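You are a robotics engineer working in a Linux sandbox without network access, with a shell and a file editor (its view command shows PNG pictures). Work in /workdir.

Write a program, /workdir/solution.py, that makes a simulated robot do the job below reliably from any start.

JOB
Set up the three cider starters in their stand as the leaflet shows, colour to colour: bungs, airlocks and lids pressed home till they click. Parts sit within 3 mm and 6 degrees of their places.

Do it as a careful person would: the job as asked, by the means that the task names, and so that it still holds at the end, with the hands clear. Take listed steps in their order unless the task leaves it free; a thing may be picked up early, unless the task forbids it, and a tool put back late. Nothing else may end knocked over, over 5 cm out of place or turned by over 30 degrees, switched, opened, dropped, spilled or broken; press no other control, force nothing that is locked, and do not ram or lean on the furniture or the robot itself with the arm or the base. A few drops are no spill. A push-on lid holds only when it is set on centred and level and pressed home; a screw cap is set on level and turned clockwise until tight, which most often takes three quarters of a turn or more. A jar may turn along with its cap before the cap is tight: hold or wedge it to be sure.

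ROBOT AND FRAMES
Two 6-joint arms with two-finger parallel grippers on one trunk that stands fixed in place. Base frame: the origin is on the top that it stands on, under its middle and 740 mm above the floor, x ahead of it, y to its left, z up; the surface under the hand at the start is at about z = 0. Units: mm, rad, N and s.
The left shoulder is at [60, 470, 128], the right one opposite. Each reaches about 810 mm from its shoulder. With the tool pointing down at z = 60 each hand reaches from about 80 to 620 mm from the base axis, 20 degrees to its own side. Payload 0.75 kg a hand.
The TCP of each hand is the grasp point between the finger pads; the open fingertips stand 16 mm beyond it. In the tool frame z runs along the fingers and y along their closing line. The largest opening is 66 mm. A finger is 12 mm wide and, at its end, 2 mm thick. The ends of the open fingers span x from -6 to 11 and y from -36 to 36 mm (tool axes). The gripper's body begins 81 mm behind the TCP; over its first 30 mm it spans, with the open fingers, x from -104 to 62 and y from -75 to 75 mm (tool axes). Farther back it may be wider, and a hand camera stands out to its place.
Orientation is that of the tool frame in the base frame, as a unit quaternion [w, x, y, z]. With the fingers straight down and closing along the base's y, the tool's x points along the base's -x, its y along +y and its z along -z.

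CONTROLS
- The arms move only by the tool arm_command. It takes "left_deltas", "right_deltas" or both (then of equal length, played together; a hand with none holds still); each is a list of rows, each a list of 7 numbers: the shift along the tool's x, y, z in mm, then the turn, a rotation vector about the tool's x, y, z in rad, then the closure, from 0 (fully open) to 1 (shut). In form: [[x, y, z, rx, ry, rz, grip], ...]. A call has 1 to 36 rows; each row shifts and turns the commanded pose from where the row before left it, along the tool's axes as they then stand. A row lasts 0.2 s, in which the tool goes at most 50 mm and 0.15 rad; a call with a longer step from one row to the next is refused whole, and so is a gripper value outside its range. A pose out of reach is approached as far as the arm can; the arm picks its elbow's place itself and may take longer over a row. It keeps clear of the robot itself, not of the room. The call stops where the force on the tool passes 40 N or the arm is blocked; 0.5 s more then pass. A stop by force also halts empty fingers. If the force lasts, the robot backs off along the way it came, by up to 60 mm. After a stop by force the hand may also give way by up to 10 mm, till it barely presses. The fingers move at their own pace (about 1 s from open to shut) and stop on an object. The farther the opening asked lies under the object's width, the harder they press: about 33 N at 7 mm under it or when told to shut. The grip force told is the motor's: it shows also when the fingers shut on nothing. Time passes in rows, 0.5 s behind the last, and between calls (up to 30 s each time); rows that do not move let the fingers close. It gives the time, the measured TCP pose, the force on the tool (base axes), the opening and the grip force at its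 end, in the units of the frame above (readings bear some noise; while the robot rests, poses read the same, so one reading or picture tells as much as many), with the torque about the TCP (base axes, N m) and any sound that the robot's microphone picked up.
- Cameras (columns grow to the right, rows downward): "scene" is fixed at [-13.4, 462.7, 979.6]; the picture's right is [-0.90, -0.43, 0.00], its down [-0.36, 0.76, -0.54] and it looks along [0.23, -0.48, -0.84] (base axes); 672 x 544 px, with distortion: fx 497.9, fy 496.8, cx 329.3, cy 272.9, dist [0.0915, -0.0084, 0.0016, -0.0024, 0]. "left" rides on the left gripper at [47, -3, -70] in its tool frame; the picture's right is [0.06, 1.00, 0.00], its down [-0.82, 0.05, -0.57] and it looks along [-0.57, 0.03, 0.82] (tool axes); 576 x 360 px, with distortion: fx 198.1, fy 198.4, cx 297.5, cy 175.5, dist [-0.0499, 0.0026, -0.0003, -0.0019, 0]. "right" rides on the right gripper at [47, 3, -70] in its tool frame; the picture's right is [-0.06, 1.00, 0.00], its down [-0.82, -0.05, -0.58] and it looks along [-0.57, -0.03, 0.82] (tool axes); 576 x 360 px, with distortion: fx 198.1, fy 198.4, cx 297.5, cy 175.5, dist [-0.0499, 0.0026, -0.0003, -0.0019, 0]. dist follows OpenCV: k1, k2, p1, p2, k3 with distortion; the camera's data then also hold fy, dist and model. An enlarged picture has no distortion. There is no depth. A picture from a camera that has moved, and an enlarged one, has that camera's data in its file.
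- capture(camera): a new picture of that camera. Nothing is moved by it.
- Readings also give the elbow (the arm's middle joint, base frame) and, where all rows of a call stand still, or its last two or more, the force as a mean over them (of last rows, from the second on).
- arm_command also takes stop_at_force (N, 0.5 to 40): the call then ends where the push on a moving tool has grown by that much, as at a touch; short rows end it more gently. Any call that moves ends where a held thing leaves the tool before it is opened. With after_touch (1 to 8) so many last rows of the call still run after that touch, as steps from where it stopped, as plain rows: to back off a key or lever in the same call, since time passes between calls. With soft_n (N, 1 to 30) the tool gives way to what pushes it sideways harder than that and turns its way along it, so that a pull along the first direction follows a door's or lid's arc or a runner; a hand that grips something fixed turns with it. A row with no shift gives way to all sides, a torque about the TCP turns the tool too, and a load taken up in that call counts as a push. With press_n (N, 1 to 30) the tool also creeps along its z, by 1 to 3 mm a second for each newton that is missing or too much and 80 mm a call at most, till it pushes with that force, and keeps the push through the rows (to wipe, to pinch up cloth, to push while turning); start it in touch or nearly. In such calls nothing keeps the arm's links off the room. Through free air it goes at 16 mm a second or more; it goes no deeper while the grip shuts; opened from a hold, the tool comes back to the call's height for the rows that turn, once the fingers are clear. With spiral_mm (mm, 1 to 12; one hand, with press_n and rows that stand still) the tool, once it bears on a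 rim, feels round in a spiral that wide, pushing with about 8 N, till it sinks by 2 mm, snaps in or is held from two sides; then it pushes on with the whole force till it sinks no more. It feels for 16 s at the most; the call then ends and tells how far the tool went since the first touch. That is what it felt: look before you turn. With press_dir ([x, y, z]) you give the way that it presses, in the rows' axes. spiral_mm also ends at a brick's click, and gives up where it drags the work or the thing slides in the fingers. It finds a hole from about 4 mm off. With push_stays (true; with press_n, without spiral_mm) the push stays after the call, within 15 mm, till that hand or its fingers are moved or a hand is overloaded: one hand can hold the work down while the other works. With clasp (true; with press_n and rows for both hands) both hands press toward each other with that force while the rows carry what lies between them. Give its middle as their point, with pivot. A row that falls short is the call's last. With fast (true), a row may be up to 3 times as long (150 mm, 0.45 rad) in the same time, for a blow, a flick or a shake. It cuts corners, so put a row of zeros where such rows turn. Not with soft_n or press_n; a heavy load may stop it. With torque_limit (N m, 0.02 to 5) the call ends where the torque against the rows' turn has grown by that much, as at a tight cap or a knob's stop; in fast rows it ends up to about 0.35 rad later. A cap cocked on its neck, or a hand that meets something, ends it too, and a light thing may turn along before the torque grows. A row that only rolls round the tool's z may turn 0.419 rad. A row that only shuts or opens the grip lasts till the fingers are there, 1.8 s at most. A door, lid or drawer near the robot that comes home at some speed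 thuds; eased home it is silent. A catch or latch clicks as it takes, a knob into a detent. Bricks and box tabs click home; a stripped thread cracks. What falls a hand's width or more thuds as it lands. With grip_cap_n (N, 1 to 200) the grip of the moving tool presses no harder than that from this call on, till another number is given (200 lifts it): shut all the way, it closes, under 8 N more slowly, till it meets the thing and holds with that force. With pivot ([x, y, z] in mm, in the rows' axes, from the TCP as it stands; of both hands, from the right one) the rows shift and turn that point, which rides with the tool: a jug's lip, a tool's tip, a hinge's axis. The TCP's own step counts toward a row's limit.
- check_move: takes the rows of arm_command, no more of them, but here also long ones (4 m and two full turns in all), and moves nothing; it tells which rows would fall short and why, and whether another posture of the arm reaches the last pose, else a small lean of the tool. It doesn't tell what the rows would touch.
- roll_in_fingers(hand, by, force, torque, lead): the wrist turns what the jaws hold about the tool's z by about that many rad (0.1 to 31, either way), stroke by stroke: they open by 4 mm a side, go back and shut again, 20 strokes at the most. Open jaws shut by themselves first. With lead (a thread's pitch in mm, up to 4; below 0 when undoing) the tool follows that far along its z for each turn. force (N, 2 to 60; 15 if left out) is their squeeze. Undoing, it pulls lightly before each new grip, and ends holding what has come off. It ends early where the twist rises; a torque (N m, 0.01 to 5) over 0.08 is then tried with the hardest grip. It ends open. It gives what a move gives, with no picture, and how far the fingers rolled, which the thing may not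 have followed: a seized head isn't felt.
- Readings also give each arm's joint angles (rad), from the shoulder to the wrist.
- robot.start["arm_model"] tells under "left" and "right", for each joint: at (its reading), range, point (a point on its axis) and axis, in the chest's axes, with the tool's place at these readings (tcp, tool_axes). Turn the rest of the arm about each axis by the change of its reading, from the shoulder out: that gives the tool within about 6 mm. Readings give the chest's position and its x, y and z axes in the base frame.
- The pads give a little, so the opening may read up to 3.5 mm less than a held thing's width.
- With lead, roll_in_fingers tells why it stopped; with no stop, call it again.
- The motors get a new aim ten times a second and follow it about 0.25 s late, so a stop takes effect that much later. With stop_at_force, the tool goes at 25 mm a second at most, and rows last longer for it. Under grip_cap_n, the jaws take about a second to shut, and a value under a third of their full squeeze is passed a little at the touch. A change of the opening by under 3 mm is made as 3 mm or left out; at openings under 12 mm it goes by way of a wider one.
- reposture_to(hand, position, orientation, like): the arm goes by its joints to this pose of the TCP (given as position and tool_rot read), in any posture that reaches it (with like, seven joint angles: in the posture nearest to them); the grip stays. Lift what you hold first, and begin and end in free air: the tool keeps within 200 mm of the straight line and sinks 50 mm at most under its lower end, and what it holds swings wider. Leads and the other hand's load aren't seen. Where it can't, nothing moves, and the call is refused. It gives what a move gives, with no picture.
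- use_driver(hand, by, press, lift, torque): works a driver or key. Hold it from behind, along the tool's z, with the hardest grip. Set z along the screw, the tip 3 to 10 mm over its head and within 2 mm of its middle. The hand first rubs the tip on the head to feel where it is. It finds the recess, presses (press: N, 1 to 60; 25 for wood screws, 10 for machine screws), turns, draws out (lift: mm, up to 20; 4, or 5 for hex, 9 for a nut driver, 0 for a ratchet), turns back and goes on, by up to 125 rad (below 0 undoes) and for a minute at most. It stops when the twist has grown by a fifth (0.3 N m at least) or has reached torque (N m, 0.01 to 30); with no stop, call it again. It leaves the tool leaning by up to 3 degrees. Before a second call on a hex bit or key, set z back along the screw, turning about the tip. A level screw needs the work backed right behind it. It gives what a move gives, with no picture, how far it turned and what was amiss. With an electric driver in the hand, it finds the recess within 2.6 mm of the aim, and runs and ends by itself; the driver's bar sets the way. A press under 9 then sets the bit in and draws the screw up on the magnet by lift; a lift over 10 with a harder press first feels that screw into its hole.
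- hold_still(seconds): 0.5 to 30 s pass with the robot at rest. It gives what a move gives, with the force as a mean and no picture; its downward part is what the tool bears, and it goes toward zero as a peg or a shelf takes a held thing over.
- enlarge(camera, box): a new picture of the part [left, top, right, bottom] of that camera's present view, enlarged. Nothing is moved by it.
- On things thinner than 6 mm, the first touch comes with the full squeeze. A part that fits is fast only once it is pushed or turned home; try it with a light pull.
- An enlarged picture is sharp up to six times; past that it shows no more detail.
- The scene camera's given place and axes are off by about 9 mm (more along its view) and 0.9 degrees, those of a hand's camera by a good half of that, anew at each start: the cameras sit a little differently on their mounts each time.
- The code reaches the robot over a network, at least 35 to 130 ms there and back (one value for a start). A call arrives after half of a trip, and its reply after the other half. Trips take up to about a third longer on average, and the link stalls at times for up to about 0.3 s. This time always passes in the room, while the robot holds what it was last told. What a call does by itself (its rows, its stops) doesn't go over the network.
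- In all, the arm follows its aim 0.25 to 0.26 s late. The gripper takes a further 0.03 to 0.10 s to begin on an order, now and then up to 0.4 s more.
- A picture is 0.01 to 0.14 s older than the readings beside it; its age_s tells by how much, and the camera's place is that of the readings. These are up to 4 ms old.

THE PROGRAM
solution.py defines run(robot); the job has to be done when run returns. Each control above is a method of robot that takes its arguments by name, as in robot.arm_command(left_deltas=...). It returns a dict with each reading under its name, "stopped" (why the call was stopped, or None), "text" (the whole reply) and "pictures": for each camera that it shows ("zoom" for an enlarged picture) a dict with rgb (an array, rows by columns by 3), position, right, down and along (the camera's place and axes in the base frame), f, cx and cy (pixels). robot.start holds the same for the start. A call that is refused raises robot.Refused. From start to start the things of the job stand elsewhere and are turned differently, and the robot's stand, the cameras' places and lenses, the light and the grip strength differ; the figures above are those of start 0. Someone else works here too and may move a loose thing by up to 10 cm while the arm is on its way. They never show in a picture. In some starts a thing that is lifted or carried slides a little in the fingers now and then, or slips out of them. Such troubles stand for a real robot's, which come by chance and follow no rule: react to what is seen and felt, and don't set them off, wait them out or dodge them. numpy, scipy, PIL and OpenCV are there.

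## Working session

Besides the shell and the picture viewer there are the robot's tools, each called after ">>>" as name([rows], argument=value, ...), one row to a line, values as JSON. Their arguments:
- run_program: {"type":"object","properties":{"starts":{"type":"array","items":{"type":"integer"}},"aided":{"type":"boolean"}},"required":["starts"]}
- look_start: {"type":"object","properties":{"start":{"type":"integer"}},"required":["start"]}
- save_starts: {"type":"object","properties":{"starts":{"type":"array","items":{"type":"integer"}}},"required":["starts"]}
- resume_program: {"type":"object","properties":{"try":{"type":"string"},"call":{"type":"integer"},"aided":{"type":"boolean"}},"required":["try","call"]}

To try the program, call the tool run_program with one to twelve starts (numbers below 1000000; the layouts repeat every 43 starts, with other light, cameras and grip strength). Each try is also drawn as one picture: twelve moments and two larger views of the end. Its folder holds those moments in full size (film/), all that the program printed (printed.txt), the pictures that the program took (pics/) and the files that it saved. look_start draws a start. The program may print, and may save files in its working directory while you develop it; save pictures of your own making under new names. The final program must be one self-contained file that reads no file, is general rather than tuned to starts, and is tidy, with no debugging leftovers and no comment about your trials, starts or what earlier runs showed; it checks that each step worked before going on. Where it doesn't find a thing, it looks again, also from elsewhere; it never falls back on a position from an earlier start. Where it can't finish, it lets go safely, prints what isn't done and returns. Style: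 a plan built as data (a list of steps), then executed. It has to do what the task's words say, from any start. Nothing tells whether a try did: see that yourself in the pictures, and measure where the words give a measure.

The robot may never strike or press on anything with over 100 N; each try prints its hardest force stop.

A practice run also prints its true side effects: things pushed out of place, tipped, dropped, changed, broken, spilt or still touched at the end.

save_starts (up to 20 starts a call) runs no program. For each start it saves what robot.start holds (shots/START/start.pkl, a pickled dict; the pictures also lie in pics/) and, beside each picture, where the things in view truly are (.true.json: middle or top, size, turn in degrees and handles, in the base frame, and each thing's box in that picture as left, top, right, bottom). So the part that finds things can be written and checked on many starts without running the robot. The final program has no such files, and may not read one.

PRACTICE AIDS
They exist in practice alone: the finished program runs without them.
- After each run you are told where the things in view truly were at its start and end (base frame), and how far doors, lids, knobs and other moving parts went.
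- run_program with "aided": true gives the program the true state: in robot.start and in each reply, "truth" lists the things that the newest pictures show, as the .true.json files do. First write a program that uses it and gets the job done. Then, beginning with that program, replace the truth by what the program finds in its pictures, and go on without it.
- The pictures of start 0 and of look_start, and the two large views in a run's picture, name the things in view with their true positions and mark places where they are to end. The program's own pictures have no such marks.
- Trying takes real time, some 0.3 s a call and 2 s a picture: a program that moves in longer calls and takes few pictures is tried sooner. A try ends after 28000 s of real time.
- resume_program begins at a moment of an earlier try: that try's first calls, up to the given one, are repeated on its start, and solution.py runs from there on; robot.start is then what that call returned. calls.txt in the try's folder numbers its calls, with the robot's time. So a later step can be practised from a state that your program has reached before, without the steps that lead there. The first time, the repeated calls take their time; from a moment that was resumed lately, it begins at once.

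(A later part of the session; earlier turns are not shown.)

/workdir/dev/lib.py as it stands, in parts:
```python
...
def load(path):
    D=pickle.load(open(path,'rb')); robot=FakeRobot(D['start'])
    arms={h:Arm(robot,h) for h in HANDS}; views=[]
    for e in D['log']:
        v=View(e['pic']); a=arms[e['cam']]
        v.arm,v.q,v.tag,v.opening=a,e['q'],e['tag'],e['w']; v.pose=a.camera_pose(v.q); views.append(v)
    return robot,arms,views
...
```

View /workdir/runs/045_start330/film.png

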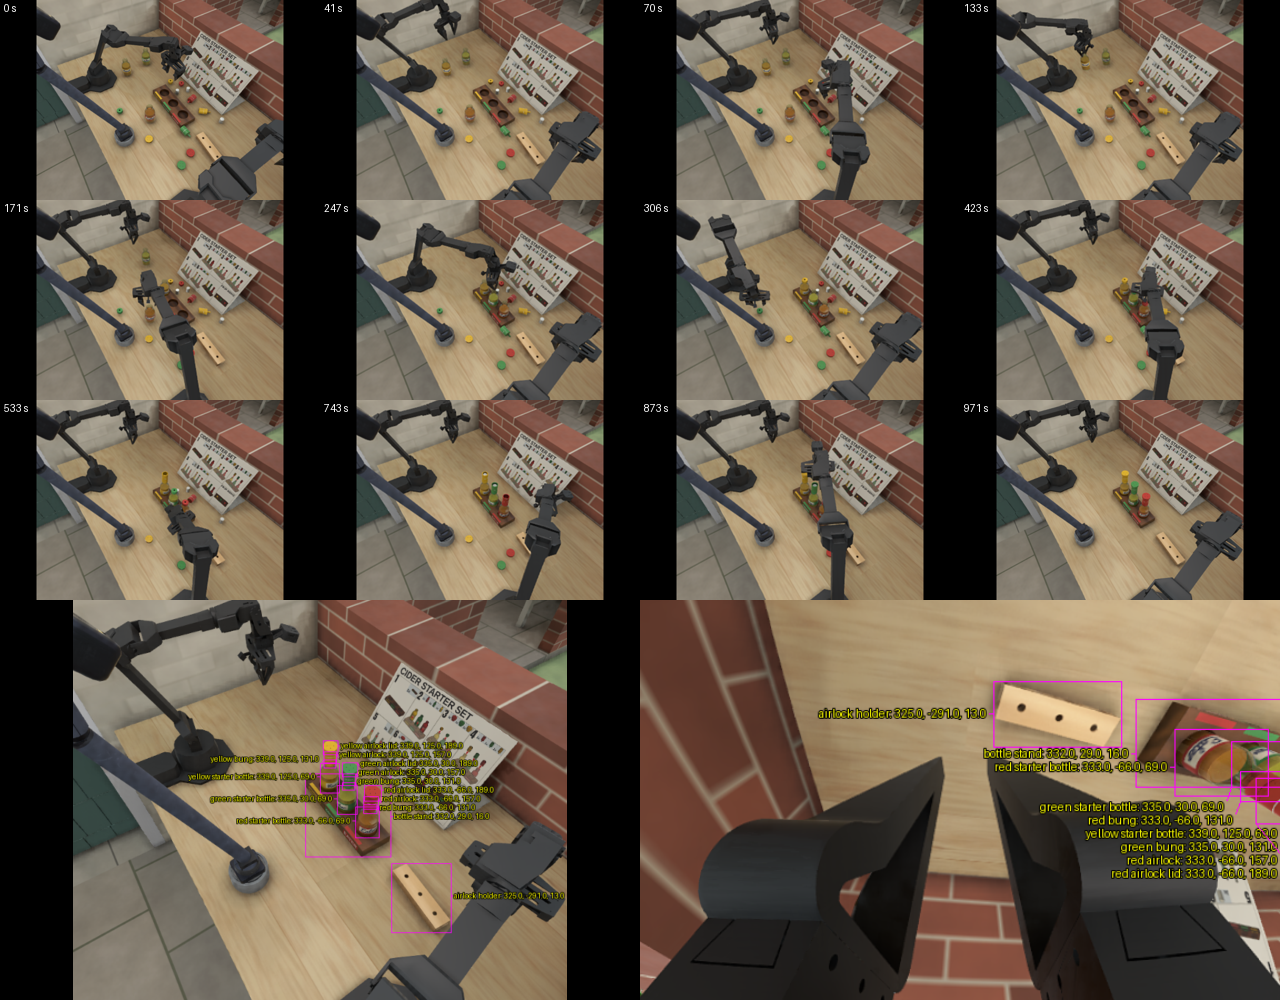

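```bash
cd /workdir && head -20 runs/045_start324/calls.txt; wc -l runs/045_start324/calls.txt; ls runs/045_start324/pics | wc -l; ls runs/045_start324/pics | head; cat src/10_base.py
```

```text
1 3.3 s arm_command
2 4.1 s arm_command
3 5.8 s arm_command
4 6.6 s arm_command
5 8.6 s arm_command
6 9.3 s arm_command
7 9.4 s capture
8 9.5 s enlarge
9 13.2 s arm_command
10 14.0 s arm_command
11 14.0 s capture
12 14.1 s enlarge
13 16.1 s arm_command
14 16.8 s arm_command
15 16.9 s capture
16 20.3 s arm_command
17 21.1 s arm_command
18 21.1 s capture
19 23.8 s arm_command
20 24.5 s arm_command
857 runs/045_start324/calls.txt
372
000_left.json
000_left.png
000_right.json
000_right.png
000_scene.json
000_scene.png
008_left.json
008_left.png
009_zoom.json
009_zoom.png
"""Sets up the three cider starters in their stand, in the leaflet's order.

The hand cameras find the things by their colour and outline.  The same
sightings calibrate both arms.  Each step of PLAN fetches one part, by way of
the table if one arm cannot do it alone, fits it and checks that it is home.
Units are mm, rad and N, in the base frame unless said otherwise.
"""
from contextlib import contextmanager, suppress
from dataclasses import dataclass, replace
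from functools import cache
from itertools import permutations, product

import cv2
import numpy as np
from scipy.sparse.csgraph import dijkstra
from scipy.spatial.transform import Rotation

COLOURS = ("yellow", "green", "red")
KINDS = ("bottle", "bung", "airlock", "bell", "lid")
HANDS = ("left", "right")
X, Y, Z = np.eye(3)
DOWN = np.diag([-1.0, 1.0, -1.0])
HOVER = 55    # how far above its work a hand comes and goes


@dataclass
class Fitting:
    """How a kind of part goes into a starter."""
    height: float      # of its middle above the table, once it is home
    entry: float       # this far above its place it first meets what takes it
    let_go: float      # this far above its place it is let go
    ease: float = 2    # how hard it is pushed on its way in
    push: float = 0    # and how hard, at the most, before it is let go


FITTINGS = {
    "bottle": Fitting(height=69, entry=24, let_go=-3),
    "bung": Fitting(height=131, entry=12, let_go=1),
    "airlock": Fitting(height=157, entry=20, let_go=1, push=14),
    "bell": Fitting(height=165, entry=42, let_go=29, ease=0),
    "lid": Fitting(height=189, entry=6.5, let_go=1),
}
PLAN = [
    ("survey",),
    ("make_room",),
    ("fit_all", "bottle"),
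    ("fit_all", "bung"),
    ("fit_all", "airlock"),
    ("fit_all", "bell"),
    ("fit_all", "lid"),
]


class Trouble(Exception):
    """A move or a check did not turn out as planned."""


# ---------------------------------------------------------------- geometry

def rot(vector):
    vector = np.asarray(vector, float)
    return Rotation.from_rotvec(vector.reshape(-1, 3)).as_matrix().reshape(vector.shape[:-1] + (3, 3))


def rotvec(matrix):
    return Rotation.from_matrix(matrix).as_rotvec()


def norm(v):
    return np.linalg.norm(v, axis=-1)


def unit(v):
    return v / np.maximum(norm(v), 1e-12)[..., None]


def ramp(value, low, high):
    return np.clip((value - low) / (high - low), 0, 1)


def swing(a, b):
    """The shortest turn, as a rotation vector, from direction a to direction b."""
    cross = np.cross(a, b)
    return unit(cross) * np.arctan2(norm(cross), a @ b)


def heading(yaw):
    return np.array([np.cos(yaw), np.sin(yaw), 0.0])


def span(low, high, step=4):
    return np.arange(low, high + 0.1, step)


def grid(*axes):
    return np.stack(np.meshgrid(*axes, indexing="ij"), -1).reshape(-1, len(axes)).astype(float)


def frame(position=(0, 0, 0), rotation=np.eye(3)):
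    """Poses as 4 x 4 matrices."""
    position, rotation = np.asarray(position, float), np.asarray(rotation, float)
    pose = np.zeros(np.broadcast_shapes(position.shape[:-1], rotation.shape[:-2]) + (4, 4))
    pose[..., :3, :3], pose[..., :3, 3], pose[..., 3, 3] = rotation, position, 1
    return pose


def inverse(pose):
    return np.linalg.inv(pose)


def place(pose, points):
    return points @ np.swapaxes(pose[..., :3, :3], -1, -2) + pose[..., None, :3, 3]


def origin(pose):
    return pose[..., :3, 3]


def axis(pose):
    return pose[..., :3, 2]


def tilt(pose):
    return np.arccos(np.clip(pose[..., 2, 2], -1, 1))


def nudge(pose, shift=(0, 0, 0), turn=(0, 0, 0)):
    """The pose shifted, and turned about its own origin, along the outer axes."""
    return frame(origin(pose) + shift, rot(turn) @ pose[..., :3, :3])


def gap(a, b):
    """The shift and the turn that lead from pose a to pose b."""
    return np.r_[origin(b) - origin(a), rotvec(b[:3, :3] @ a[:3, :3].T)]


def hand_pose(yaw, lean=0.0):
    """Fingers down, or leaning towards the heading yaw; the camera is on the near side."""
    return rot(np.multiply.outer(yaw, Z)) @ rot(np.multiply.outer(lean, -Y)) @ DOWN
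```

```bash
cd /workdir && cat src/90_job.py
```

```text
# --------------------------------------------------------------------- job

class Job:
    """The skills that carry out the steps."""

    # How well a pose is known before a look (shift, turn).
    ON_TABLE = np.r_[4, 4, 0.5, 0.005, 0.005, 0.1]
    PROPPED = np.r_[8, 8, 12, 0.3, 0.3, 0.3]
    IN_SOCKET = np.r_[3, 3, 0.6, 0.002, 0.002, 0.002]
    IN_HAND = np.r_[1, 0.7, 1, 0.015, 0.03, 0.015]
    SLID = np.r_[4, 1, 4, 0.03, 0.15, 0.03]
    # Where a part that does not go in is tried next, from its place.
    PECKS = [0 * X, 0 * X] + [heading(k * 2 * np.pi / 3) for k in range(3)]
    # The size at which parts show between the fingers.
    HELD_SCALES = {"bottle": 1, "bung": [1, 0.945, 1], "airlock": 0.99, "bell": 0.99, "lid": 0.99}
    # Parts that look much the same the other way round.
    REVERSED = {"airlock": frame(20 * Z, DOWN), "bell": frame(0 * Z, DOWN), "lid": frame(0 * Z, DOWN)}
    TRIES = 6
    PRESS_TRIES = 3
    # How far off the middle of its cup a bell may stay, after no stroke, one stroke, and so on.
    BELL_PLAY = (2.0, 2.1, 2.2, 2.4, 2.6, np.inf)

    def __init__(self, robot):
        self.world = World(robot)
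        self.heading_for = None, None

    # Moving about

    def travel(self, arm, goal):
        self.heading_for = arm, goal
        self.park(self.world.other(arm))
        arm.carry(route(self.world, arm, goal))

    def approach(self, way):
        """Brings an empty hand over a part, ready for its grip.  Gives the arm."""
        way.arm.grip = way.grip
        way.arm.set_opening(way.grip.opening)
        self.travel(way.arm, way.above)
        return way.arm

    def park(self, arm):
        goal = self.world.station(arm, *World.PARK)
        if abs(arm.q - goal).max() > 0.1:
            arm.follow(route(self.world, arm, goal))

    def let_go(self, arm, opening):
        """Opens the fingers and lifts them clear.  Fingers that open against something are first drawn out of it."""
        arm.relax()
        arm.set_opening(opening)
        for _ in range(2):
            if arm.opening < opening - 2.5:
                arm.set_opening(arm.opening - 3, 10)
                arm.go([nudge(arm.pose, 8 * Z)])
                arm.set_opening(opening)
        arm.held = None
        arm.rise()

    # Looking

    def see_table(self, arm):
        """Checks that the small parts around the hand are where they were."""
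        moved = self.world.notice_moves(self.hide_tall(arm, arm.look()))
        if moved:
            raise Trouble("the %s has been moved" % moved[0])

    def hide_tall(self, arm, view, but=None):
        """Masks the held part in a view, and all starters but one."""
        for thing in self.world.parts:
            if thing.starter not in (None, but) or thing is arm.held:
                view.block(bodies(thing.kind), thing.pose if thing.starter else arm.pose @ arm.in_hand)
        return view

    @contextmanager
    def past_load(self, arm, points, enough, stride, starter=None):
        """Meanwhile holds the hand a little aside, if its load hides too many of the points."""
        path = [arm.q]
        if arm.held:
            path.extend(lookout(self.world, arm, self.hide_tall(arm, arm.look(), starter), points, enough, stride))
        arm.carry(path[1:])
        yield
        arm.carry(path[-2::-1])

    def fit_part(self, view, thing, guess, reach):
        """Fits a loose part.  One that fell may also lean on something, or lie on top of it."""
        edges = close_up(thing.kind, guess)
        start = best_shift([view], edges, thing.colour, guess, shifts_within(reach, 1), 3)
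        fit = level = fit_shape([view], edges, thing.colour, guess, self.ON_TABLE, (8, 5, 3, 2), start)
        for turn in (0, -0.3, 0.3, -0.6, 0.6) if thing.fell and level.support < 0.85 else ():
            guess = propped(thing.kind, level.pose, turn, origin(view.pose))
            other = fit_shape([view], edges, thing.colour, guess, self.PROPPED, (12, 8, 5, 3, 2))
            if other.support > max(fit.support, level.support + 0.15) and -4 < underside(thing.kind, other.pose) < 36:
                fit = other
        return fit

    def see_part(self, arm, thing, reach):
        """Measures a loose part that should lie within reach of its known place."""
        view = arm.zoom(place(thing.pose, surface(thing.kind)))
        fit = self.fit_part(view, thing, thing.pose, reach)
        if thing.kind in self.REVERSED and (thing.fell or fit.support < 0.8):
            other = self.fit_part(view, thing, thing.pose @ self.REVERSED[thing.kind], reach)
            if other.support > 0.7 and other.merit > 1.2 * fit.merit:
                thing.pose = other.pose
                raise Trouble("the %s is the other way round" % thing)
        if fit.support < {"bottle": 0.42, "lid": 0.5}.get(thing.kind, 0.65) or fit.in_sight < 0.4:
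            thing.lost = True
            raise Trouble("the %s is not where it was" % thing)
        thing.pose = fit.pose

    def see_held(self, arm):
        """Measures how the part sits in the hand.  Gives how far it has slid, in mm."""
        thing, before = arm.held, arm.in_hand
        if not arm.grips():
            raise Trouble("the %s has slipped out of the fingers" % thing)
        edges = [edge.moved(scale=self.HELD_SCALES[thing.kind]) for edge in close_up(thing.kind, thing.pose)]
        sure = 0.6 if thing.kind == "bottle" else 0.8
        view = arm.zoom(place(arm.pose @ before, surface(thing.kind)))
        view.pose = arm.camera_in_hand()
        start = best_shift([view], edges, thing.colour, before, grid(span(-3, 3, 0.5), span(-2, 2, 0.5), [0]), 3)
        fit = fit_shape([view], edges, thing.colour, before, self.IN_HAND, (8, 5, 3, 2), start)
        needed = max(fit.support + 0.2, sure - 0.02)
        by_body = arm.grip.width > 50    # then too little of a bottle shows to tell a large slide
        for turn in span(-0.9, 0.9, 0.15) if fit.support < sure and not by_body else ():
            guess = nudge(before, turn=turn * Y)
            guess = best_shift([view], edges, thing.colour, guess, grid(span(-14, 14, 1), [0], span(-14, 14, 2)), 3)
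            other = fit_shape([view], edges, thing.colour, guess, self.SLID, (8, 5, 3, 2))
            if other.support > max(fit.support, needed) and other.in_sight > 0.4:
                fit = other
        if fit.support > sure - 0.15:
            arm.hold(thing, fit.pose)
        arm.astray = fit.support <= sure - 0.15 or norm(axis(arm.in_hand) - arm.grip.hands[0, 2, :3]) > 0.35
        thing.fell |= arm.astray
        return max(norm(origin(arm.in_hand) - origin(before)), 40 * norm(axis(arm.in_hand) - axis(before)))

    def see_stand(self, arm):
        world, edges = self.world, CLOSE_UPS["stand"]
        contour = np.vstack([points for _, points, *_ in arm.wide.contour(edges, None, world.stand.pose)])
        with self.past_load(arm, place(world.stand.pose, contour), 0.14, 30):
            view = self.hide_tall(arm, arm.look())
        start = best_shift([view], edges, None, world.stand.pose, shifts_within(6, 1))
        fit = fit_shape([view], edges, None, world.stand.pose, [4, 4, 0.5, 0.002, 0.002, 0.03], (4, 3, 2), start)
        if fit.in_sight < 0.1:
            raise Trouble("the stand is out of sight")
        if fit.support < 0.4:
            world.stand.lost = True
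            raise Trouble("the stand is not where it was")
        world.move_stand(fit.pose)

    def see_starter(self, arm, colour):
        """Measures where a starter's top is, and checks that its topmost part is there."""
        world = self.world
        top = world.starter(colour)[-1]
        foot, edges = frame(world.feet[colour]), STARTERS[top.kind]
        points = place(foot, np.vstack([edge.points for edge in edges]))
        with self.past_load(arm, place(foot, rings((14, points[:, 2].max()))), 0.25, 12, colour):
            view = arm.zoom(points, lenient=False)
            if arm.held:
                view.block(bodies(arm.held.kind), arm.pose @ arm.in_hand)
        start = best_shift([view], edges, colour, foot, shifts_within(7, 0.7), 3)
        fit = fit_shape([view], edges, colour, frame(origin(foot) * [1, 1, 0]), self.IN_SOCKET, (8, 5, 3, 2), start)
        checks_bell = top.kind in ("bell", "lid") and not top.home
        white = bell_showing(view, fit.pose) if checks_bell else 0
        if fit.in_sight < 0.15 or white is None:
            raise Trouble("the %s is out of sight" % top)
        if fit.support < 0.45 or checks_bell and (white > 0.4) != (top.kind == "bell"):
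            if top.doubted and not top.home:
                top.starter, top.clicked, top.lost, top.fell = None, False, True, True
                top.pose = resting(top.kind, top.pose)
            else:
                world.stand.lost = fit.support < 0.45
            top.doubted = not top.doubted
            raise Trouble("the %s does not sit as it should" % top)
        if checks_bell and top.kind == "bell":
            top.offset = bell_offset(view, fit.pose)
        top.doubted = False
        world.move_starter(colour, origin(fit.pose))

    def spot_part(self, arm, view, thing):
        """Looks closely at whatever in a view could be a lost part, resting in any way."""
        for leaning, pixel in product((False, True)[:1 + thing.elusive], self.world.suspects(view, thing)):
            guesses = likely_rests(view, thing.kind, thing.colour, pixel, leaning)
            close = arm.zoom(np.vstack([place(guess, surface(thing.kind)) for guess in guesses]))
            fit = max((self.fit_part(close, thing, guess, 3) for guess in guesses), key=lambda fit: fit.merit)
            sure = fit.support > 0.8
            if thing.kind == "bottle":
                band = banded(close, fit.pose, thing.colour)
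                alone = sum(t.lost and t.kind == "bottle" for t in self.world.parts) == 1
                sure = fit.support > 0.55 and (alone if band is None else band)
            if sure and fit.in_sight > 0.6 and not self.world.taken(thing.kind, fit.pose):
                thing.found(fit.pose)
                thing.fell |= abs(np.degrees(tilt(fit.pose)) - RESTS[thing.kind][0][0]) > 8
                return

    def search(self, thing):
        """Looks for a lost thing from one place after another."""
        world, views = self.world, []
        for arm, q in world.lookouts(thing):
            with suppress(Trouble):
                self.travel(arm, q)
                views.append(arm.look())
                if thing in world.fixtures:
                    world.find_fixture(views, thing)
                else:
                    self.spot_part(arm, views[-1], thing)
            if not thing.lost:
                break
        else:
            thing.fell = thing.elusive = True
            raise Trouble("the %s is nowhere to be seen" % thing)
        for other in world.pushed_away(thing) if thing.fell else ():
            other.lost = other.fell = True
            with suppress(Trouble):
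                self.search(other)

    # Handling

    def pick(self, thing, colour, direct):
        way = plan_pick(self.world, thing, self.world.goal(thing.kind, colour), direct)
        arm = self.approach(way)
        self.see_table(arm)
        self.see_part(arm, thing, 8)
        arm.descend(thing.pose @ way.hand, (28,))
        arm.wait()
        self.see_part(arm, thing, 3)
        arm.descend(thing.pose @ way.hand, (10, 0))
        arm.set_opening(0, way.grip.squeeze)
        arm.wait()
        if not arm.grips():
            raise Trouble("the fingers missed the %s" % thing)
        planned = inverse(way.hand)
        arm.hold(thing, nudge(planned, gap(planned, inverse(arm.pose) @ thing.pose)[:3] * [1, 0, 1]))
        arm.rise()
        self.see_held(arm)

    def put(self, arm, colour, direct):
        """Takes the held part into its starter, or to the table on its way there (no colour: just sets it down)."""
        thing, goal = arm.held, self.world.goal(arm.held.kind, colour) if colour else None
        way = plan_put(self.world, arm, goal, direct and not arm.astray)
        self.travel(arm, way.above)
        if way.pose is goal:
            arm.look()
        else:
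            self.see_table(arm)
        if self.see_held(arm) > 4 or arm.astray and way.pose is goal:
            raise Trouble("the %s slid in the fingers" % thing)
        if way.pose is goal:
            self.insert(arm, colour)
        else:
            arm.descend(arm.aim(way.pose), (25, 12, 6))
            arm.lower(arm.aim(way.pose), -4, 1.0)
            thing.found(resting(thing.kind, arm.pose @ arm.in_hand))
            self.let_go(arm, arm.grip.opening)

    def insert(self, arm, colour):
        world, thing, fitting = self.world, arm.held, FITTINGS[arm.held.kind]
        leaning = tilt(arm.in_hand) < np.radians(148)
        sight = fitting.entry + 7 if leaning else fitting.let_go + HOVER
        for again, peck in enumerate(self.PECKS):
            if leaning or again:
                arm.descend(arm.aim(world.seat(thing.kind, colour)), (sight + 10, sight))
                arm.wait()
            if thing.kind == "bottle":
                self.see_stand(arm)
            else:
                self.see_starter(arm, colour)
            hand = nudge(arm.aim(world.seat(thing.kind, colour)), peck)
            arm.descend(hand, [fitting.entry + h for h in (20, 9, 3) if fitting.entry + h < sight - 3])
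            arm.lower(hand, fitting.let_go, fitting.ease)
            if thing.kind in ("bung", "lid"):
                self.see_held(arm)
            pose = inverse(world.seat(thing.kind, colour)) @ arm.pose @ arm.in_hand
            if pose[2, 3] < (fitting.entry + fitting.let_go) / 2 and tilt(pose) < 0.17:
                break
            arm.relax()
            arm.glide(nudge(hand, (fitting.entry + 15) * Z), 0.4)
            arm.wait()
            self.see_held(arm)
            if arm.astray:
                raise Trouble("the %s turned in the fingers" % thing)
        else:
            raise Trouble("the %s does not go in" % thing)
        thing.starter, thing.pose, thing.touches = colour, world.seat(thing.kind, colour), 0
        if fitting.push:
            arm.push_home(hand, fitting.push)
        self.let_go(arm, arm.grip.width + 6 if thing.kind == "bell" else arm.grip.opening)
        if not self.needs_press(thing):
            self.see_starter(arm, colour)
            thing.home = thing.kind != "bell" or self.seen_centred(thing)

    def needs_press(self, thing):
        thing.clicked |= any(arm.clicked for arm in self.world.arms)
        return thing.kind in PRESSES and not thing.clicked and thing.touches < self.PRESS_TRIES

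    def needs_stroke(self, thing):
        return thing.offset is not None and norm(thing.offset) > self.BELL_PLAY[thing.touches]

    def seen_centred(self, bell):
        return bell.offset is not None and not self.needs_stroke(bell)

    def finish(self, thing):
        """Checks a part that sits in its starter, and presses it home if it needs that."""
        way = plan_press(self.world, thing)
        arm = self.approach(way)
        if not (thing.doubted and self.needs_press(thing)):
            self.see_starter(arm, thing.starter)
        if self.needs_press(thing):
            hand = thing.pose @ way.hand
            if way.grip.squeeze:
                arm.descend(hand, (22, 10, 1))
                arm.set_opening(0, way.grip.squeeze)
                arm.push_home(hand, np.inf)
                self.let_go(arm, way.grip.opening)
            else:
                arm.press(hand)
            thing.touches += 1
            self.see_starter(arm, thing.starter)
            if self.needs_press(thing):
                raise Trouble("the %s does not click" % thing)
        thing.home = not self.needs_stroke(thing)

    def centre(self, bell):
        """Draws a bell towards the middle of its cup with the shut fingertips."""
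        bell.touches += 1
        way, offset = plan_stroke(self.world, bell), bell.offset
        arm = self.approach(way)
        self.see_starter(arm, bell.starter)
        arm.set_opening(SHUT)
        arm.stroke(bell.pose @ way.hand, -offset)
        arm.set_opening(way.grip.opening)
        self.see_starter(arm, bell.starter)
        bell.home = self.seen_centred(bell)

    # Getting over mishaps

    def recover(self, arm):
        """Finds out what a hand still holds, and takes it up into the clear."""
        arm.wait()
        if arm.held and (arm.held.starter or not arm.grips()):
            self.world.drop(arm)
        if not arm.held and arm.closure == 1:
            self.let_go(arm, arm.grip.opening)
        elif self.world.travel_room(arm, arm.q[None])[0] < 15:
            arm.rise()

    def attempt(self, skill, *arguments):
        try:
            skill(*arguments)
        except (Trouble, ValueError, LookupError, TypeError, cv2.error) as trouble:
            print("Trouble:", trouble)
            self.world.mishaps.append(self.heading_for)
            for arm in self.world.arms:
                with suppress(Trouble):
                    self.recover(arm)

    def advance(self, thing, colour, direct):
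        """Does the next thing that brings a part nearer to its place, whatever state it is in."""
        world = self.world
        holder = next((arm for arm in world.arms if arm.held), None)
        if holder:
            self.put(holder, None if world.stand.lost else colour, direct and not world.stand.lost)
        elif world.stand.lost or thing.lost:
            self.search(world.stand if world.stand.lost else thing)
        elif thing.starter and self.needs_stroke(thing) and not thing.doubted:
            self.centre(thing)
        elif thing.starter:
            self.finish(thing)
        else:
            self.pick(thing, colour, direct)

    def work(self, thing, done, colour=None, direct=False):
        """Works on one thing until it is done or has failed too often, and ends with empty hands."""
        world = self.world
        world.mishaps = []
        for arm in world.arms:
            arm.clicked = False
        for _ in range(5 * self.TRIES):
            if len(world.mishaps) >= self.TRIES or not any(arm.held for arm in world.arms) and done():
                break
            self.attempt(self.advance, thing, colour, direct)
        for arm in world.arms:
            for skill in [self.set_down] * self.TRIES + [self.let_down] * 2:
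                if arm.held:
                    self.attempt(skill, arm)

    def set_down(self, arm):
        self.put(arm, None, False)

    def let_down(self, arm):
        """Lowers the held part onto whatever is below it."""
        floor = nudge(arm.pose, -arm.pose[2, 3] * Z)
        for _ in range(4):
            arm.lower(floor, 0, 1.0)
        self.world.drop(arm)
        self.let_go(arm, arm.grip.opening)

    # The steps of the plan; each tells whether the next may follow

    def survey(self):
        """Calibrates the arms and finds everything."""
        world = self.world
        self.attempt(world.first_survey)
        self.work(world.stand, lambda: not world.stand.lost)
        for thing in world.fixtures + world.parts:
            if thing.lost and not world.stand.lost:
                self.attempt(self.search, thing)
        return not world.stand.lost

    def make_room(self):
        """Moves those small parts to the free table that the starters would hem in."""
        for thing, colour in zip(self.world.parts, COLOURS * len(KINDS)):
            if thing.kind != "bottle" and not thing.lost:
                self.work(thing, lambda: not thing.lost and not hemmed_in(self.world, thing), colour)
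        return True

    def part_for(self, kind, colour):
        seat = self.world.seat(kind, colour)
        fitting = [t for t in self.world.parts
                   if t.kind == kind and t.colour in (colour, "white") and t.starter in (colour, None)]
        return min(fitting, key=lambda t: (not t.starter, np.inf if t.lost else apart(t.pose, seat)))

    def fit_all(self, kind):
        """Brings the three parts of a kind home; one that fails is tried again after the others."""
        for colour in plan_order(self.world, kind) * 3:
            thing = self.part_for(kind, colour)
            self.work(thing, lambda: thing.home, colour, True)
        return all(thing.home for thing in self.world.parts if thing.kind == kind)

    def withdraw(self):
        for arm in self.world.arms * 3:
            self.attempt(self.park, arm)

    def report(self):
        undone = ["%s (%s)" % (thing, fault) for thing in self.world.parts if (fault := thing.fault())]
        print("Not done: " + ", ".join(undone) if undone else "All three starters are set up.")


def run(robot):
    job = Job(robot)
    for step, *details in PLAN:
        if not getattr(job, step)(*details):
            break
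    job.withdraw()
    job.report()
```

```bash
cd /workdir && cat src/40_arm.py; cat dev/pm.py; awk '{print $4}' runs/045_start324/calls.txt | sort | uniq -c; tail -3 runs/045_start324/calls.txt; cat runs/045_start324/pics/009_zoom.json
```

```text
# -------------------------------------------------------------------- arms

class Arm:
    """One arm: its readings, its calibration and its moves.  `pose` is where the hand truly is."""

    # Expected size of the errors that calibration finds: the arm's base (shift, turn), five joint
    # offsets, four joints' sag, two link lengths and the camera's mount (shift, turn).
    ERROR_SPREAD = np.r_[[6, 6, 3], np.radians([0.4, 0.4, 1.5]), np.radians([1, 1, 3, 3, 3]),
                         np.radians([0.15] * 4), [0.7, 0.7], [6, 6, 6], np.radians([0.7] * 3)]
    STIFFNESS = np.array([43, 265, 227, 10.4, 37, 10.4]) * 1000
    PUSHES = (0, 3.5, 7, 10.5, 14, 17.5, 21, 25, 30, 36)
    PUSH_SLANT = 0.65
    MAX_ROWS = 36

    def __init__(self, robot, name):
        self.robot, self.name = robot, name
        self.side = 1 if name == "left" else -1
        self.chain = Chain(robot.start["arm_model"][name], np.array(robot.start["chest position"]))
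        self.errors = np.zeros(len(self.ERROR_SPREAD))
        self.closure = 0.0
        self.grip, self.held, self.in_hand = None, None, None
        self.astray = False    # the held part sits far from its place in the grip, or it is not known how
        self.clicked = False
        self.lead = np.zeros(6)
        self.take(robot.start)
        self.lights = []
        self.wide = self.wide_view(robot.start)
        self.mount = inverse(self.pose) @ self.wide.pose

    def take(self, reply):
        """Keeps the readings of a reply."""
        w, x, y, z = reply[self.name + "_tool_rot"]
        reading = frame(reply[self.name + "_position"], Rotation.from_quat([x, y, z, w]).as_matrix())
        q = self.chain.angles(reply[self.name + "_joint angles"])
        for _ in range(2):
            slope = self.chain.jacobian(q) * np.array([10] * 3 + [1500] * 3)[:, None]
            miss = gap(self.chain.pose(q), reading) * np.array([10] * 3 + [1500] * 3)
            q = q + np.linalg.solve(slope.T @ slope + np.eye(6) * 500 ** 2, slope.T @ miss)
        self.q = q
        self.opening = reply[self.name + "_gripper_width"]

    def true_pose(self, q, errors=None):
        """Where the hand is at these joint readings."""
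        e = self.errors if errors is None else errors
        pose, axes, points = self.chain.links(q)
        levers = np.cross(axes, origin(pose)[..., None, :] - points)[..., 1:5, 2] / 300
        slip = np.zeros(np.broadcast_shapes(np.shape(q), e[..., :6].shape))
        slip[..., 1:] += e[..., 6:11]
        slip[..., 1:5] += e[..., 11:15] * levers
        pose, _, points = self.chain.links(q + slip)
        stretch = (unit(np.diff(points[..., 1:4, :], axis=-2)) * e[..., 15:17, None]).sum(-2)
        tilt = frame(self.chain.shoulder + e[..., :3], rot(e[..., 3:6]))
        return tilt @ frame(stretch - self.chain.shoulder) @ pose

    def camera_in_hand(self, errors=None):
        e = self.errors if errors is None else errors
        return frame(origin(self.mount) + e[..., 17:20], rot(e[..., 20:23]) @ self.mount[:3, :3])

    def camera_pose(self, q, errors=None):
        return self.true_pose(q, errors) @ self.camera_in_hand(errors)

    @property
    def pose(self):
        return self.true_pose(self.q)

    def joints(self, pose, flipped=False):
        """The joint readings at which the hand truly has these poses; NaN where out of reach."""
        e = self.errors
        base = frame(self.chain.shoulder + e[:3], rot(e[3:6])) @ frame(-self.chain.shoulder)
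        return self.chain.solve(inverse(base) @ pose, flipped) - np.r_[0, e[6:11]]

    def exact_joints(self, pose, near):
        """The joint readings for one pose, in the posture of the readings `near`."""
        q = np.array(near)
        weights = np.array([1] * 3 + [150] * 3)
        for _ in range(6):
            slope = self.chain.jacobian(q) * weights[:, None]
            miss = gap(self.true_pose(q), pose) * weights
            q = q + np.clip(np.linalg.solve(slope.T @ slope + np.eye(6) * 25, slope.T @ miss), -0.3, 0.3)
        return q

    def call(self, control, **arguments):
        try:
            return getattr(self.robot, control)(**arguments)
        except self.robot.Refused as refusal:
            raise Trouble(refusal) from None

    def command(self, rows, **options):
        reply = self.call("arm_command", **{self.name + "_deltas": np.asarray(rows, float).tolist()}, **options)
        self.take(reply)
        self.clicked |= any(sound in str(reply.get("heard")) for sound in ("snap", "click"))
        return reply

    def softness(self, q):
        """How far each joint sags, and how far it trails its command before it moves."""
        reach = norm((origin(self.chain.pose(q)) - self.chain.shoulder)[..., :2])[..., None] / 1000
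        shoulder = np.eye(6)[1] * reach
        return ([0, 0, 7, 0, 0, 0] + 39 * shoulder) / 1000, ([3, 7, 5, 1.5, 2, 2] + 22 * shoulder) / 1000

    def give(self, q):
        """How far the hand gives way to each newton of a vertical push."""
        slope = self.chain.jacobian(q)
        return norm((slope[..., :3, :] * slope[..., 2:3, :] / self.STIFFNESS).sum(-1))

    def winding(self, push):
        """How far the command has to lead the joints for a downward push.

        Friction bends the push of free fingertips away from their lean, so it is aimed partly along it."""
        slant = self.PUSH_SLANT * axis(self.pose) * [1, 1, 0] * (self.closure < 1)
        return push * (slant - Z) @ self.chain.jacobian(self.q)[:3] / self.STIFFNESS

    def steps(self, path):
        """The shifts and turns, along the tool's axes, that lead from one set of joint angles to the next."""
        poses = self.chain.pose(path)
        steps = inverse(poses[:-1]) @ poses[1:]
        return np.c_[origin(steps), rotvec(steps[:, :3, :3])]

    def strides(self, path):
        """How many rows each of those steps takes at the top speed."""
        steps = self.steps(path)
        return np.maximum(norm(steps[:, :3]) / 32, norm(steps[:, 3:]) / 0.1)

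    def follow(self, goals, pace=1.0, push=None):
        """Turns the joints evenly to each goal in turn; `pace` is the share of the top speed.

        The command leads each joint by its stiction and, in touch with something, by what a downward `push` takes."""
        start, (sag, stiction) = self.q, self.softness(self.q)
        lead = np.clip(self.lead, -stiction, stiction)
        load, wanted = self.lead - lead, self.winding(push or 0)
        aims = [start + self.lead - sag]
        for goal in goals:
            lead = np.where(abs(goal - start) > 0.0008, np.sign(goal - start) * self.softness(goal)[1], lead)
            ends = [q + lead + extra - self.softness(q)[0] for q, extra in ((start, load), (goal, wanted))]
            count = max(12 * self.strides(np.linspace(*ends, 13)).max(), abs(goal - start).max() / 0.13)
            first, *others = np.linspace(*ends, int(count / pace) + 2)[1:]
            aims += [*np.linspace(aims[-1], first, int(self.strides([aims[-1], first])[0] / 1.3) + 2)[1:], *others]
            start, load = goal, wanted
        rows = np.c_[self.steps(aims), np.full(len(aims) - 1, self.closure)]
        for part in np.array_split(rows, -(-len(rows) // self.MAX_ROWS)):
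            reply = self.command(part)
            if reply["stopped"] or any("out of reach" in key for key in reply):
                self.lead = np.zeros(6)
                raise Trouble((reply["stopped"] or "the %s arm cannot get there" % self.name).split(";")[0])
        self.lead = lead if push is None else start + lead + load - self.q

    def carry(self, goals):
        """Passes through joint waypoints, gently with a load, and comes to rest."""
        if len(goals):
            self.follow(goals, 0.6 if self.held else 1.0)
            self.wait()

    def go(self, poses, pace=0.3, push=None):
        """Moves the hand through poses nearby."""
        self.follow([self.exact_joints(pose, self.q) for pose in poses], pace, push)

    def glide(self, pose, pace=0.5):
        """Moves the hand along a straight line."""
        way = gap(self.pose, pose)
        if norm(way[3:]) > 0.6:
            raise Trouble("the %s hand would have to turn too far" % self.name)
        shares = np.linspace(0, 1, int(norm(way[:3]) / 40) + 2)[1:, None]
        self.go(nudge(self.pose, way[:3] * shares, way[3:] * shares), pace)

    def descend(self, pose, heights):
        """Comes straight down towards a pose by way of these heights, and makes up for each miss."""
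        for height in heights:
            self.glide(nudge(pose, height * Z), 0.4)
        for most in (20, 8, 8, 8):
            miss = origin(pose) + heights[-1] * Z - origin(self.pose)
            if norm(miss[:2]) < 1.0 and abs(miss[2]) < 1.5:
                break
            if miss[2] < -most:
                raise Trouble("something is in the way of the %s hand" % self.name)
            self.go([nudge(self.pose, 0.8 * miss)])

    def sink(self, pose, step, push=0.0):
        """Goes a step down the vertical through a pose, against whatever is there.  Gives the height left."""
        miss = 0.6 * gap(self.pose, pose)
        self.go([nudge(self.pose, np.r_[miss[:2], -step], miss[3:])], 0.3, push)
        return self.pose[2, 3] - pose[2, 3]

    def lower(self, pose, height, push):
        """Sinks towards a height above a pose until it is there or something bears the hand.  Gives the height left."""
        left = self.pose[2, 3] - pose[2, 3]
        for _ in range(12):
            before, left = left, self.sink(pose, np.clip(left - height, 1, 6), push)
            if left < height + 0.7 or before - left < 0.7:
                break
        return left

    def push_home(self, pose, hardest):
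        """Pushes down harder and harder until a click is heard, the push is stopped, or nothing is there."""
        with suppress(Trouble):
            for push in self.PUSHES:
                left = self.pose[2, 3] - pose[2, 3]
                if not self.clicked and push <= hardest and left > -8:
                    self.sink(pose, np.clip(left, 1, 1 if push else 6), push)

    def press(self, pose):
        """Presses something home with the fingertips.  As that may tip it, they bring it back before they lift off."""
        self.descend(pose, (22, 10, 7))
        self.lower(pose, -4, 1.0)
        touch = nudge(pose, gap(pose, self.pose)[:3] * [1, 1, 0])
        self.push_home(touch, np.inf)
        for _ in range(4):
            miss = gap(self.pose, touch)[:3] * [1, 1, 0]
            if norm(miss) > 0.8:
                self.go([nudge(self.pose, miss)], 0.1, 5.0)
        self.lift_off(HOVER)

    def stroke(self, pose, shift):
        """Comes down lightly on something at a pose, draws it along by a shift, and lifts off."""
        self.descend(pose, (30, 14, 4))
        self.lower(pose, -4, 1.0)
        goal = nudge(self.pose, shift)
        for _ in range(3):
            if (origin(goal) - origin(self.pose)) @ unit(shift) > 0.8:
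                self.go([goal], 0.3, 1.0)
        self.lift_off(HOVER + 14)

    def lift_off(self, height):
        """Rises without a jolt from what the fingertips rest on."""
        self.relax()
        self.go([nudge(self.pose, 4 * Z)], 0.05)
        self.go([nudge(self.pose, 10 * Z)])
        self.rise(height - 14)

    def rise(self, height=HOVER):
        self.glide(nudge(self.pose, height * Z))
        self.wait()

    def relax(self):
        self.follow([self.q], 0.5, 0.0)

    def wait(self, **options):
        self.command([[0] * 6 + [self.closure]], **options)

    def set_opening(self, opening, squeeze=200):
        self.closure = float(np.clip(1 - opening / 66, 0, 1))
        self.wait(grip_cap_n=squeeze)

    def wide_view(self, reply):
        """A whole picture in its own light, or in the camera's usual one if something else passes for the table."""
        picture = reply["pictures"][self.name]
        self.lights.append(table_light(picture["rgb"]))
        light, usual = self.lights[-1], np.median(self.lights, 0)
        return View(picture, light if abs(light - usual)[:2].max() < 0.04 else usual)

    def look(self, box=None):
        """A picture from the hand's camera, whole or enlarged."""
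        if box is None:
            view = self.wide = self.wide_view(self.call("capture", camera=self.name))
        else:
            reply = self.call("enlarge", camera=self.name, box=[int(b) for b in box])
            view = View(reply["pictures"]["zoom"], self.wide.light)
        view.arm, view.q, view.pose = self, self.q, self.camera_pose(self.q)
        return view

    def zoom(self, points, lenient=True):
        """An enlarged picture that holds the given points; the fingers are masked."""
        wide = self.wide
        pixels = wide.project(place(wide.pose @ inverse(self.camera_pose(self.q)), points))
        half = np.clip((np.ptp(pixels, axis=0) / 2 / wide.size).max() + 0.04, 0.12, 0.5) * wide.size
        middle = np.clip((pixels.min(0) + pixels.max(0)) / 2, half, wide.size - half)
        view = self.look(np.r_[middle - half, middle + half])
        view.lenient = lenient
        view.ink["blocked"][:] = 0
        fingers = np.split(finger_balls(self.opening), 2)
        view.block([Edge(finger[finger[:, 2] > -40, :3]) for finger in fingers], self.pose)
        return view

    def grips(self):
        return -8 < self.opening - self.grip.width < 3

    def hold(self, thing, pose):
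        """Notes that a thing is between the fingers, at this pose in the hand."""
        along = axis(pose)
        across = unit(np.cross(Y + X / 1000, along))
        self.held, self.in_hand = thing, frame(origin(pose), np.c_[across, np.cross(along, across), along])

    def aim(self, pose):
        """The hand's pose that brings the held thing to a pose with the least turn."""
        now = self.pose @ self.in_hand
        return frame(origin(pose), rot(swing(axis(now), axis(pose))) @ now[:3, :3]) @ inverse(self.in_hand)
import cv2,numpy as np,sys,glob
run=sys.argv[1]; ims=[]
for n in map(int,sys.argv[2:]):
    f=glob.glob('/workdir/runs/%s/pics/%03d_*.png'%(run,n))
    im=cv2.resize(cv2.imread(f[0]),(384,240),interpolation=cv2.INTER_AREA)
    cv2.putText(im,str(n),(4,20),0,0.7,(255,255,255),2); ims.append(im)
while len(ims)%4: ims.append(0*ims[0])
cv2.imwrite('/tmp/m.png',np.vstack([np.hstack(ims[i:i+4]) for i in range(0,len(ims),4)]))
    674 arm_command
     70 capture
    113 enlarge
855 962.9 s arm_command
856 962.9 s enlarge
857 965.7 s arm_command
{"position": [298.9, 370.6, 312.0], "right": [-0.3193, 0.9338, -0.1616], "down": [0.9175, 0.3473, 0.1936], "along": [0.2369, -0.0864, -0.9677], "f": 424.1, "cx": 285.3, "cy": 189.0, "age_s": 0.029}
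```

```bash
cd /workdir && python3 - <<'E'
import glob,json,re,numpy as np
fs=sorted(glob.glob('runs/045_start209/pics/*_zoom.json'),key=lambda f:int(re.findall(r'/(\d+)_',f)[0]))
for f in fs[-48:]:
    d=json.load(open(f)); p=np.array(d['position']);a=np.array(d['along'])
    # aim point at z=180 through picture centre
    r=np.array(d['right']);dn=np.array(d['down'])
    v=a+r*(288-d['cx'])/d['f']+dn*(180-d['cy'])/d['f']
    t=(170-p[2])/v[2]
    print(f.split('/')[-1],np.round(p),np.round(p+t*v)[:2],round(d['f']))
E
cat dev/belloff.py | head -60
```

```text
671_zoom.json [191.  -1. 163.] [190.  -4.] 684
257_zoom.json [317.  74. 279.] [342.  34.] 788
655_zoom.json [ 332. -184.  158.] [ 328. -184.] 805
820_zoom.json [311.  85. 313.] [354.  13.] 509
737_zoom.json [286. 250. 331.] [326. 210.] 738
410_zoom.json [286. 252. 276.] [317. 219.] 791
619_zoom.json [218. -90. 124.] [202. -53.] 622
367_zoom.json [294. 242. 276.] [312. 223.] 657
465_zoom.json [273.  66. 224.] [ 4929. -2345.] 334
666_zoom.json [ 331. -188.  161.] [ 327. -189.] 684
087_zoom.json [ 537. -147.  126.] [ 513. -170.] 662
095_zoom.json [ 412. -143.  347.] [ 505. -155.] 630
459_zoom.json [434. 478. 151.] [434. 477.] 338
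576_zoom.json [244. -30. 135.] [238.  -8.] 726
763_zoom.json [311. -30. 305.] [388. 102.] 630
833_zoom.json [437. -62.  91.] [ 410. -116.] 637
759_zoom.json [ 471. -130.  119.] [ 435. -170.] 630
688_zoom.json [187.  81. 164.] [187.  83.] 808
147_zoom.json [172. 366. 248.] [188. 351.] 578
235_zoom.json [319. 342. 144.] [297. 349.] 653
365_zoom.json [294. 242. 276.] [340. 199.] 660
598_zoom.json [309.  90. 318.] [408. -70.] 626
242_zoom.json [315.  75. 263.] [332.  47.] 531
152_zoom.json [174. 367. 218.] [186. 356.] 497
971_zoom.json [279. 253. 261.] [342. 199.] 633
557_zoom.json [243. 235. 175.] [254. 233.] 610
922_zoom.json [297. 158. 326.] [338. 113.] 617
792_zoom.json [320. -37. 244.] [354.  49.] 638
219_zoom.json [313. 158. 254.] [326. 136.] 591
547_zoom.json [121.  32. 160.] [121.  31.] 332
354_zoom.json [142. 215. 127.] [137. 234.] 768
692_zoom.json [185.  78. 137.] [181.  91.] 810
249_zoom.json [318.  77. 208.] [336.  48.] 653
571_zoom.json [237. 239. 205.] [403. 202.] 291
703_zoom.json [289. 246. 343.] [364. 176.] 700
614_zoom.json [310.  91. 318.] [357.   9.] 542
536_zoom.json [120.  30. 162.] [120.  30.] 533
009_zoom.json [300. 369. 312.] [331. 357.] 424
186_zoom.json [365. 433. 246.] [385. 428.] 583
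203_zoom.json [311. 157. 251.] [331. 127.] 398
845_zoom.json [434. -60. 117.] [ 410. -115.] 650
826_zoom.json [432. -60. 113.] [413. -90.] 638
927_zoom.json [135.  11. 132.] [130.  29.] 719
979_zoom.json [285. 253. 327.] [328. 208.] 616
964_zoom.json [279. 253. 315.] [326. 211.] 617
320_zoom.json [295. 156. 276.] [327. 124.] 790
240_zoom.json [315.  75. 263.] [358.   4.] 653
509_zoom.json [264.  95. 173.] [260.  92.] 319
import sys; sys.path.insert(0,'/workdir/dev')
from lib import *
C=[c for p in sorted(glob.glob('/workdir/cache/bells_*.pkl')) for c in pickle.load(open(p,'rb'))]
for c in C:
    f=c['f']; v=c['v']=View(c['pic'],f['light']); v.pose=f['pose']
    v.ink['blocked']=255*np.unpackbits(f['blocked'])[:v.rgb.shape[0]*v.rgb.shape[1]].reshape(v.rgb.shape[:2])
    v.ink['blocked']|=255*np.uint8(~v.silhouette([Edge(rings((13.7,190)))],f['fit']))
def offset(v,foot,r,z):
    E=[Edge(rings((r,z)),'white')]
    st=best_shift([v],E,'white',foot,shifts_within(3.5,0.5),2)
    return E,fit_shape([v],E,'white',foot,[3,3,0.01,1e-4,1e-4,1e-4],(5,3,2),st)
if __name__=='__main__':
  for r,z in [(10.3,182),(10.6,182),(10.9,182),(10.6,181.5),(10.9,181),(10.6,181),(10.6,182.5)]:
    R=[]
    for c in C:
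        E,g=offset(c['v'],c['f']['fit'],r,z); d=(origin(g.pose)-origin(c['f']['fit']))[:2]
        to=unit((origin(c['v'].pose)-origin(c['f']['fit']))[:2])
        if g.in_sight>.45 and not np.isnan(c['true'][0]): R.append([g.support,(d-c['true'])@to,(d-c['true'])@[to[1],-to[0]],norm(d)])
    R=np.array(R); print(r,z,len(R),'sup',R[:,0].mean().round(3),'bias',R[:,1:3].mean(0).round(2),'sd',R[:,1:3].std(0).round(2),'top',np.sort(R[:,3])[::-1][:12].round(1))
```

```bash
cd /workdir && python3 - <<'E'
import glob,json,re,numpy as np
fs=sorted(glob.glob('runs/045_start209/pics/*_zoom.json'),key=lambda f:int(f.split('/')[-1].split('_')[0]))
for f in fs[-48:]:
    d=json.load(open(f)); p=np.array(d['position']);a=np.array(d['along'])
    r=np.array(d['right']);dn=np.array(d['down'])
    v=a+r*(288-d['cx'])/d['f']+dn*(180-d['cy'])/d['f']
    t=(170-p[2])/v[2]
    print(f.split('/')[-1],np.round(p),np.round(p+t*v)[:2],round(d['f']))
E
grep -n "def bell_offset" -A22 src/*.py; grep -n "def bell_showing" -A18 src/*.py
```

```text
640_zoom.json [276. 175. 266.] [346. 110.] 422
649_zoom.json [277. 176. 297.] [368.  88.] 445
655_zoom.json [ 332. -184.  158.] [ 328. -184.] 805
659_zoom.json [ 331. -186.  136.] [ 317. -188.] 808
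666_zoom.json [ 331. -188.  161.] [ 327. -189.] 684
671_zoom.json [191.  -1. 163.] [190.  -4.] 684
688_zoom.json [187.  81. 164.] [187.  83.] 808
692_zoom.json [185.  78. 137.] [181.  91.] 810
699_zoom.json [187.  80. 162.] [185.  84.] 708
703_zoom.json [289. 246. 343.] [364. 176.] 700
705_zoom.json [289. 246. 343.] [325. 209.] 790
717_zoom.json [290. 246. 339.] [327. 210.] 782
721_zoom.json [287. 251. 335.] [326. 210.] 755
737_zoom.json [286. 250. 331.] [326. 210.] 738
743_zoom.json [ 467. -125.  116.] [ 442. -147.] 636
747_zoom.json [ 468. -126.   92.] [ 424. -169.] 630
759_zoom.json [ 471. -130.  119.] [ 435. -170.] 630
763_zoom.json [311. -30. 305.] [388. 102.] 630
765_zoom.json [311. -30. 305.] [359.  32.] 526
774_zoom.json [311. -31. 250.] [356.  51.] 636
778_zoom.json [312. -30. 266.] [366.  65.] 636
785_zoom.json [319. -36. 298.] [356.  31.] 518
792_zoom.json [320. -37. 244.] [354.  49.] 638
802_zoom.json [308.  85. 308.] [351.  18.] 508
820_zoom.json [311.  85. 313.] [354.  13.] 509
826_zoom.json [432. -60. 113.] [413. -90.] 638
833_zoom.json [437. -62.  91.] [ 410. -116.] 637
845_zoom.json [434. -60. 117.] [ 410. -115.] 650
849_zoom.json [161.  31. 118.] [163. -31.] 644
868_zoom.json [146. 140. 142.] [144. 149.] 762
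871_zoom.json [147. 138. 117.] [141. 159.] 690
879_zoom.json [146. 140. 141.] [142. 156.] 595
883_zoom.json [313. 157. 329.] [363.  78.] 596
885_zoom.json [313. 157. 329.] [336. 115.] 758
891_zoom.json [312. 157. 271.] [344. 106.] 596
899_zoom.json [296. 157. 327.] [339. 115.] 621
922_zoom.json [297. 158. 326.] [338. 113.] 617
927_zoom.json [135.  11. 132.] [130.  29.] 719
932_zoom.json [139.  13. 107.] [130.  50.] 693
942_zoom.json [136.  12. 131.] [128.  43.] 629
946_zoom.json [284. 254. 322.] [378. 166.] 629
948_zoom.json [284. 254. 322.] [326. 211.] 661
954_zoom.json [284. 253. 266.] [343. 197.] 629
958_zoom.json [283. 254. 284.] [353. 188.] 635
964_zoom.json [279. 253. 315.] [326. 211.] 617
971_zoom.json [279. 253. 261.] [342. 199.] 633
979_zoom.json [285. 253. 327.] [328. 208.] 616
1000_zoom.json [282. 252. 323.] [327. 208.] 605
src/20_vision.py:427:def bell_offset(view, foot):
src/20_vision.py-428-    """The shift from the middle of a starter's cup to its bell; None if too little of the bell shows."""
src/20_vision.py-429-    view.ink["blocked"][~view.silhouette([Edge(rings((13.7, 190)))], foot)] = 255
src/20_vision.py-430-    start = best_shift([view], BELL_TOP, None, foot, shifts_within(3.5, 0.5))
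src/20_vision.py-431-    fit = fit_shape([view], BELL_TOP, None, foot, [3, 3, 0.01, 1e-4, 1e-4, 1e-4], (5, 3, 2), start)
src/20_vision.py-432-    return (origin(fit.pose) - origin(foot)) * [1, 1, 0] if fit.support > 0.7 and fit.in_sight > 0.4 else None
src/20_vision.py-433-
src/20_vision.py-434-
src/20_vision.py-435-def facing(views, pose):
src/20_vision.py-436-    """The views that have a place in sight."""
src/20_vision.py-437-    spot = origin(pose)
src/20_vision.py-438-    return [view for view in views
src/20_vision.py-439-            if view.local(spot)[2] > 0 and norm(view.local(spot)) < 620 and view.sees(view.project(spot[None]))[0]]
src/20_vision.py-440-
src/20_vision.py-441-
src/20_vision.py-442-def top_view(views, inks, z):
src/20_vision.py-443-    """The inks at height z over the cells of TABLE, as the views that see a cell best show them."""
src/20_vision.py-444-    points = grid(*TABLE, [z])
src/20_vision.py-445-    total, weights = np.zeros((len(points), len(inks))), np.full(len(points), 1e-3)
src/20_vision.py-446-    for view in views:
src/20_vision.py-447-        local = view.local(points)
src/20_vision.py-448-        near = np.flatnonzero((local[:, 2] > 0.45 * norm(local)) & (norm(local) < 750))
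src/20_vision.py-449-        pixels = view.project(points[near])
src/20_vision.py:419:def bell_showing(view, foot):
src/20_vision.py-420-    """How white the place of a starter's bell looks; None if the view does not reach down there."""
src/20_vision.py-421-    points = place(foot, rings((2, 182), (5, 182)))
src/20_vision.py-422-    pixels = view.project(points)
src/20_vision.py-423-    seen = view.sees(pixels) & (unit(origin(view.pose) - points)[:, 2] > 0.7)
src/20_vision.py-424-    return view.sample(view.ink["white"], pixels)[seen].mean() if seen.mean() > 0.3 else None
src/20_vision.py-425-
src/20_vision.py-426-
src/20_vision.py-427-def bell_offset(view, foot):
src/20_vision.py-428-    """The shift from the middle of a starter's cup to its bell; None if too little of the bell shows."""
src/20_vision.py-429-    view.ink["blocked"][~view.silhouette([Edge(rings((13.7, 190)))], foot)] = 255
src/20_vision.py-430-    start = best_shift([view], BELL_TOP, None, foot, shifts_within(3.5, 0.5))
src/20_vision.py-431-    fit = fit_shape([view], BELL_TOP, None, foot, [3, 3, 0.01, 1e-4, 1e-4, 1e-4], (5, 3, 2), start)
src/20_vision.py-432-    return (origin(fit.pose) - origin(foot)) * [1, 1, 0] if fit.support > 0.7 and fit.in_sight > 0.4 else None
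src/20_vision.py-433-
src/20_vision.py-434-
src/20_vision.py-435-def facing(views, pose):
src/20_vision.py-436-    """The views that have a place in sight."""
src/20_vision.py-437-    spot = origin(pose)
```

```bash
cd /workdir && python3 - <<'E'
import cv2,numpy as np,glob
ims=[]
for n in (705,717,721,737,948,954,958,964,971,979,1000,899):
    f=glob.glob('runs/045_start209/pics/%03d_*.png'%n)[0]
    im=cv2.imread(f); cv2.putText(im,str(n),(4,24),0,0.8,(255,255,255),2); ims.append(cv2.resize(im,(512,320)))
cv2.imwrite('/tmp/m.png',np.vstack([np.hstack(ims[i:i+3]) for i in range(0,12,3)]))
E
```

```text
(no output)
```

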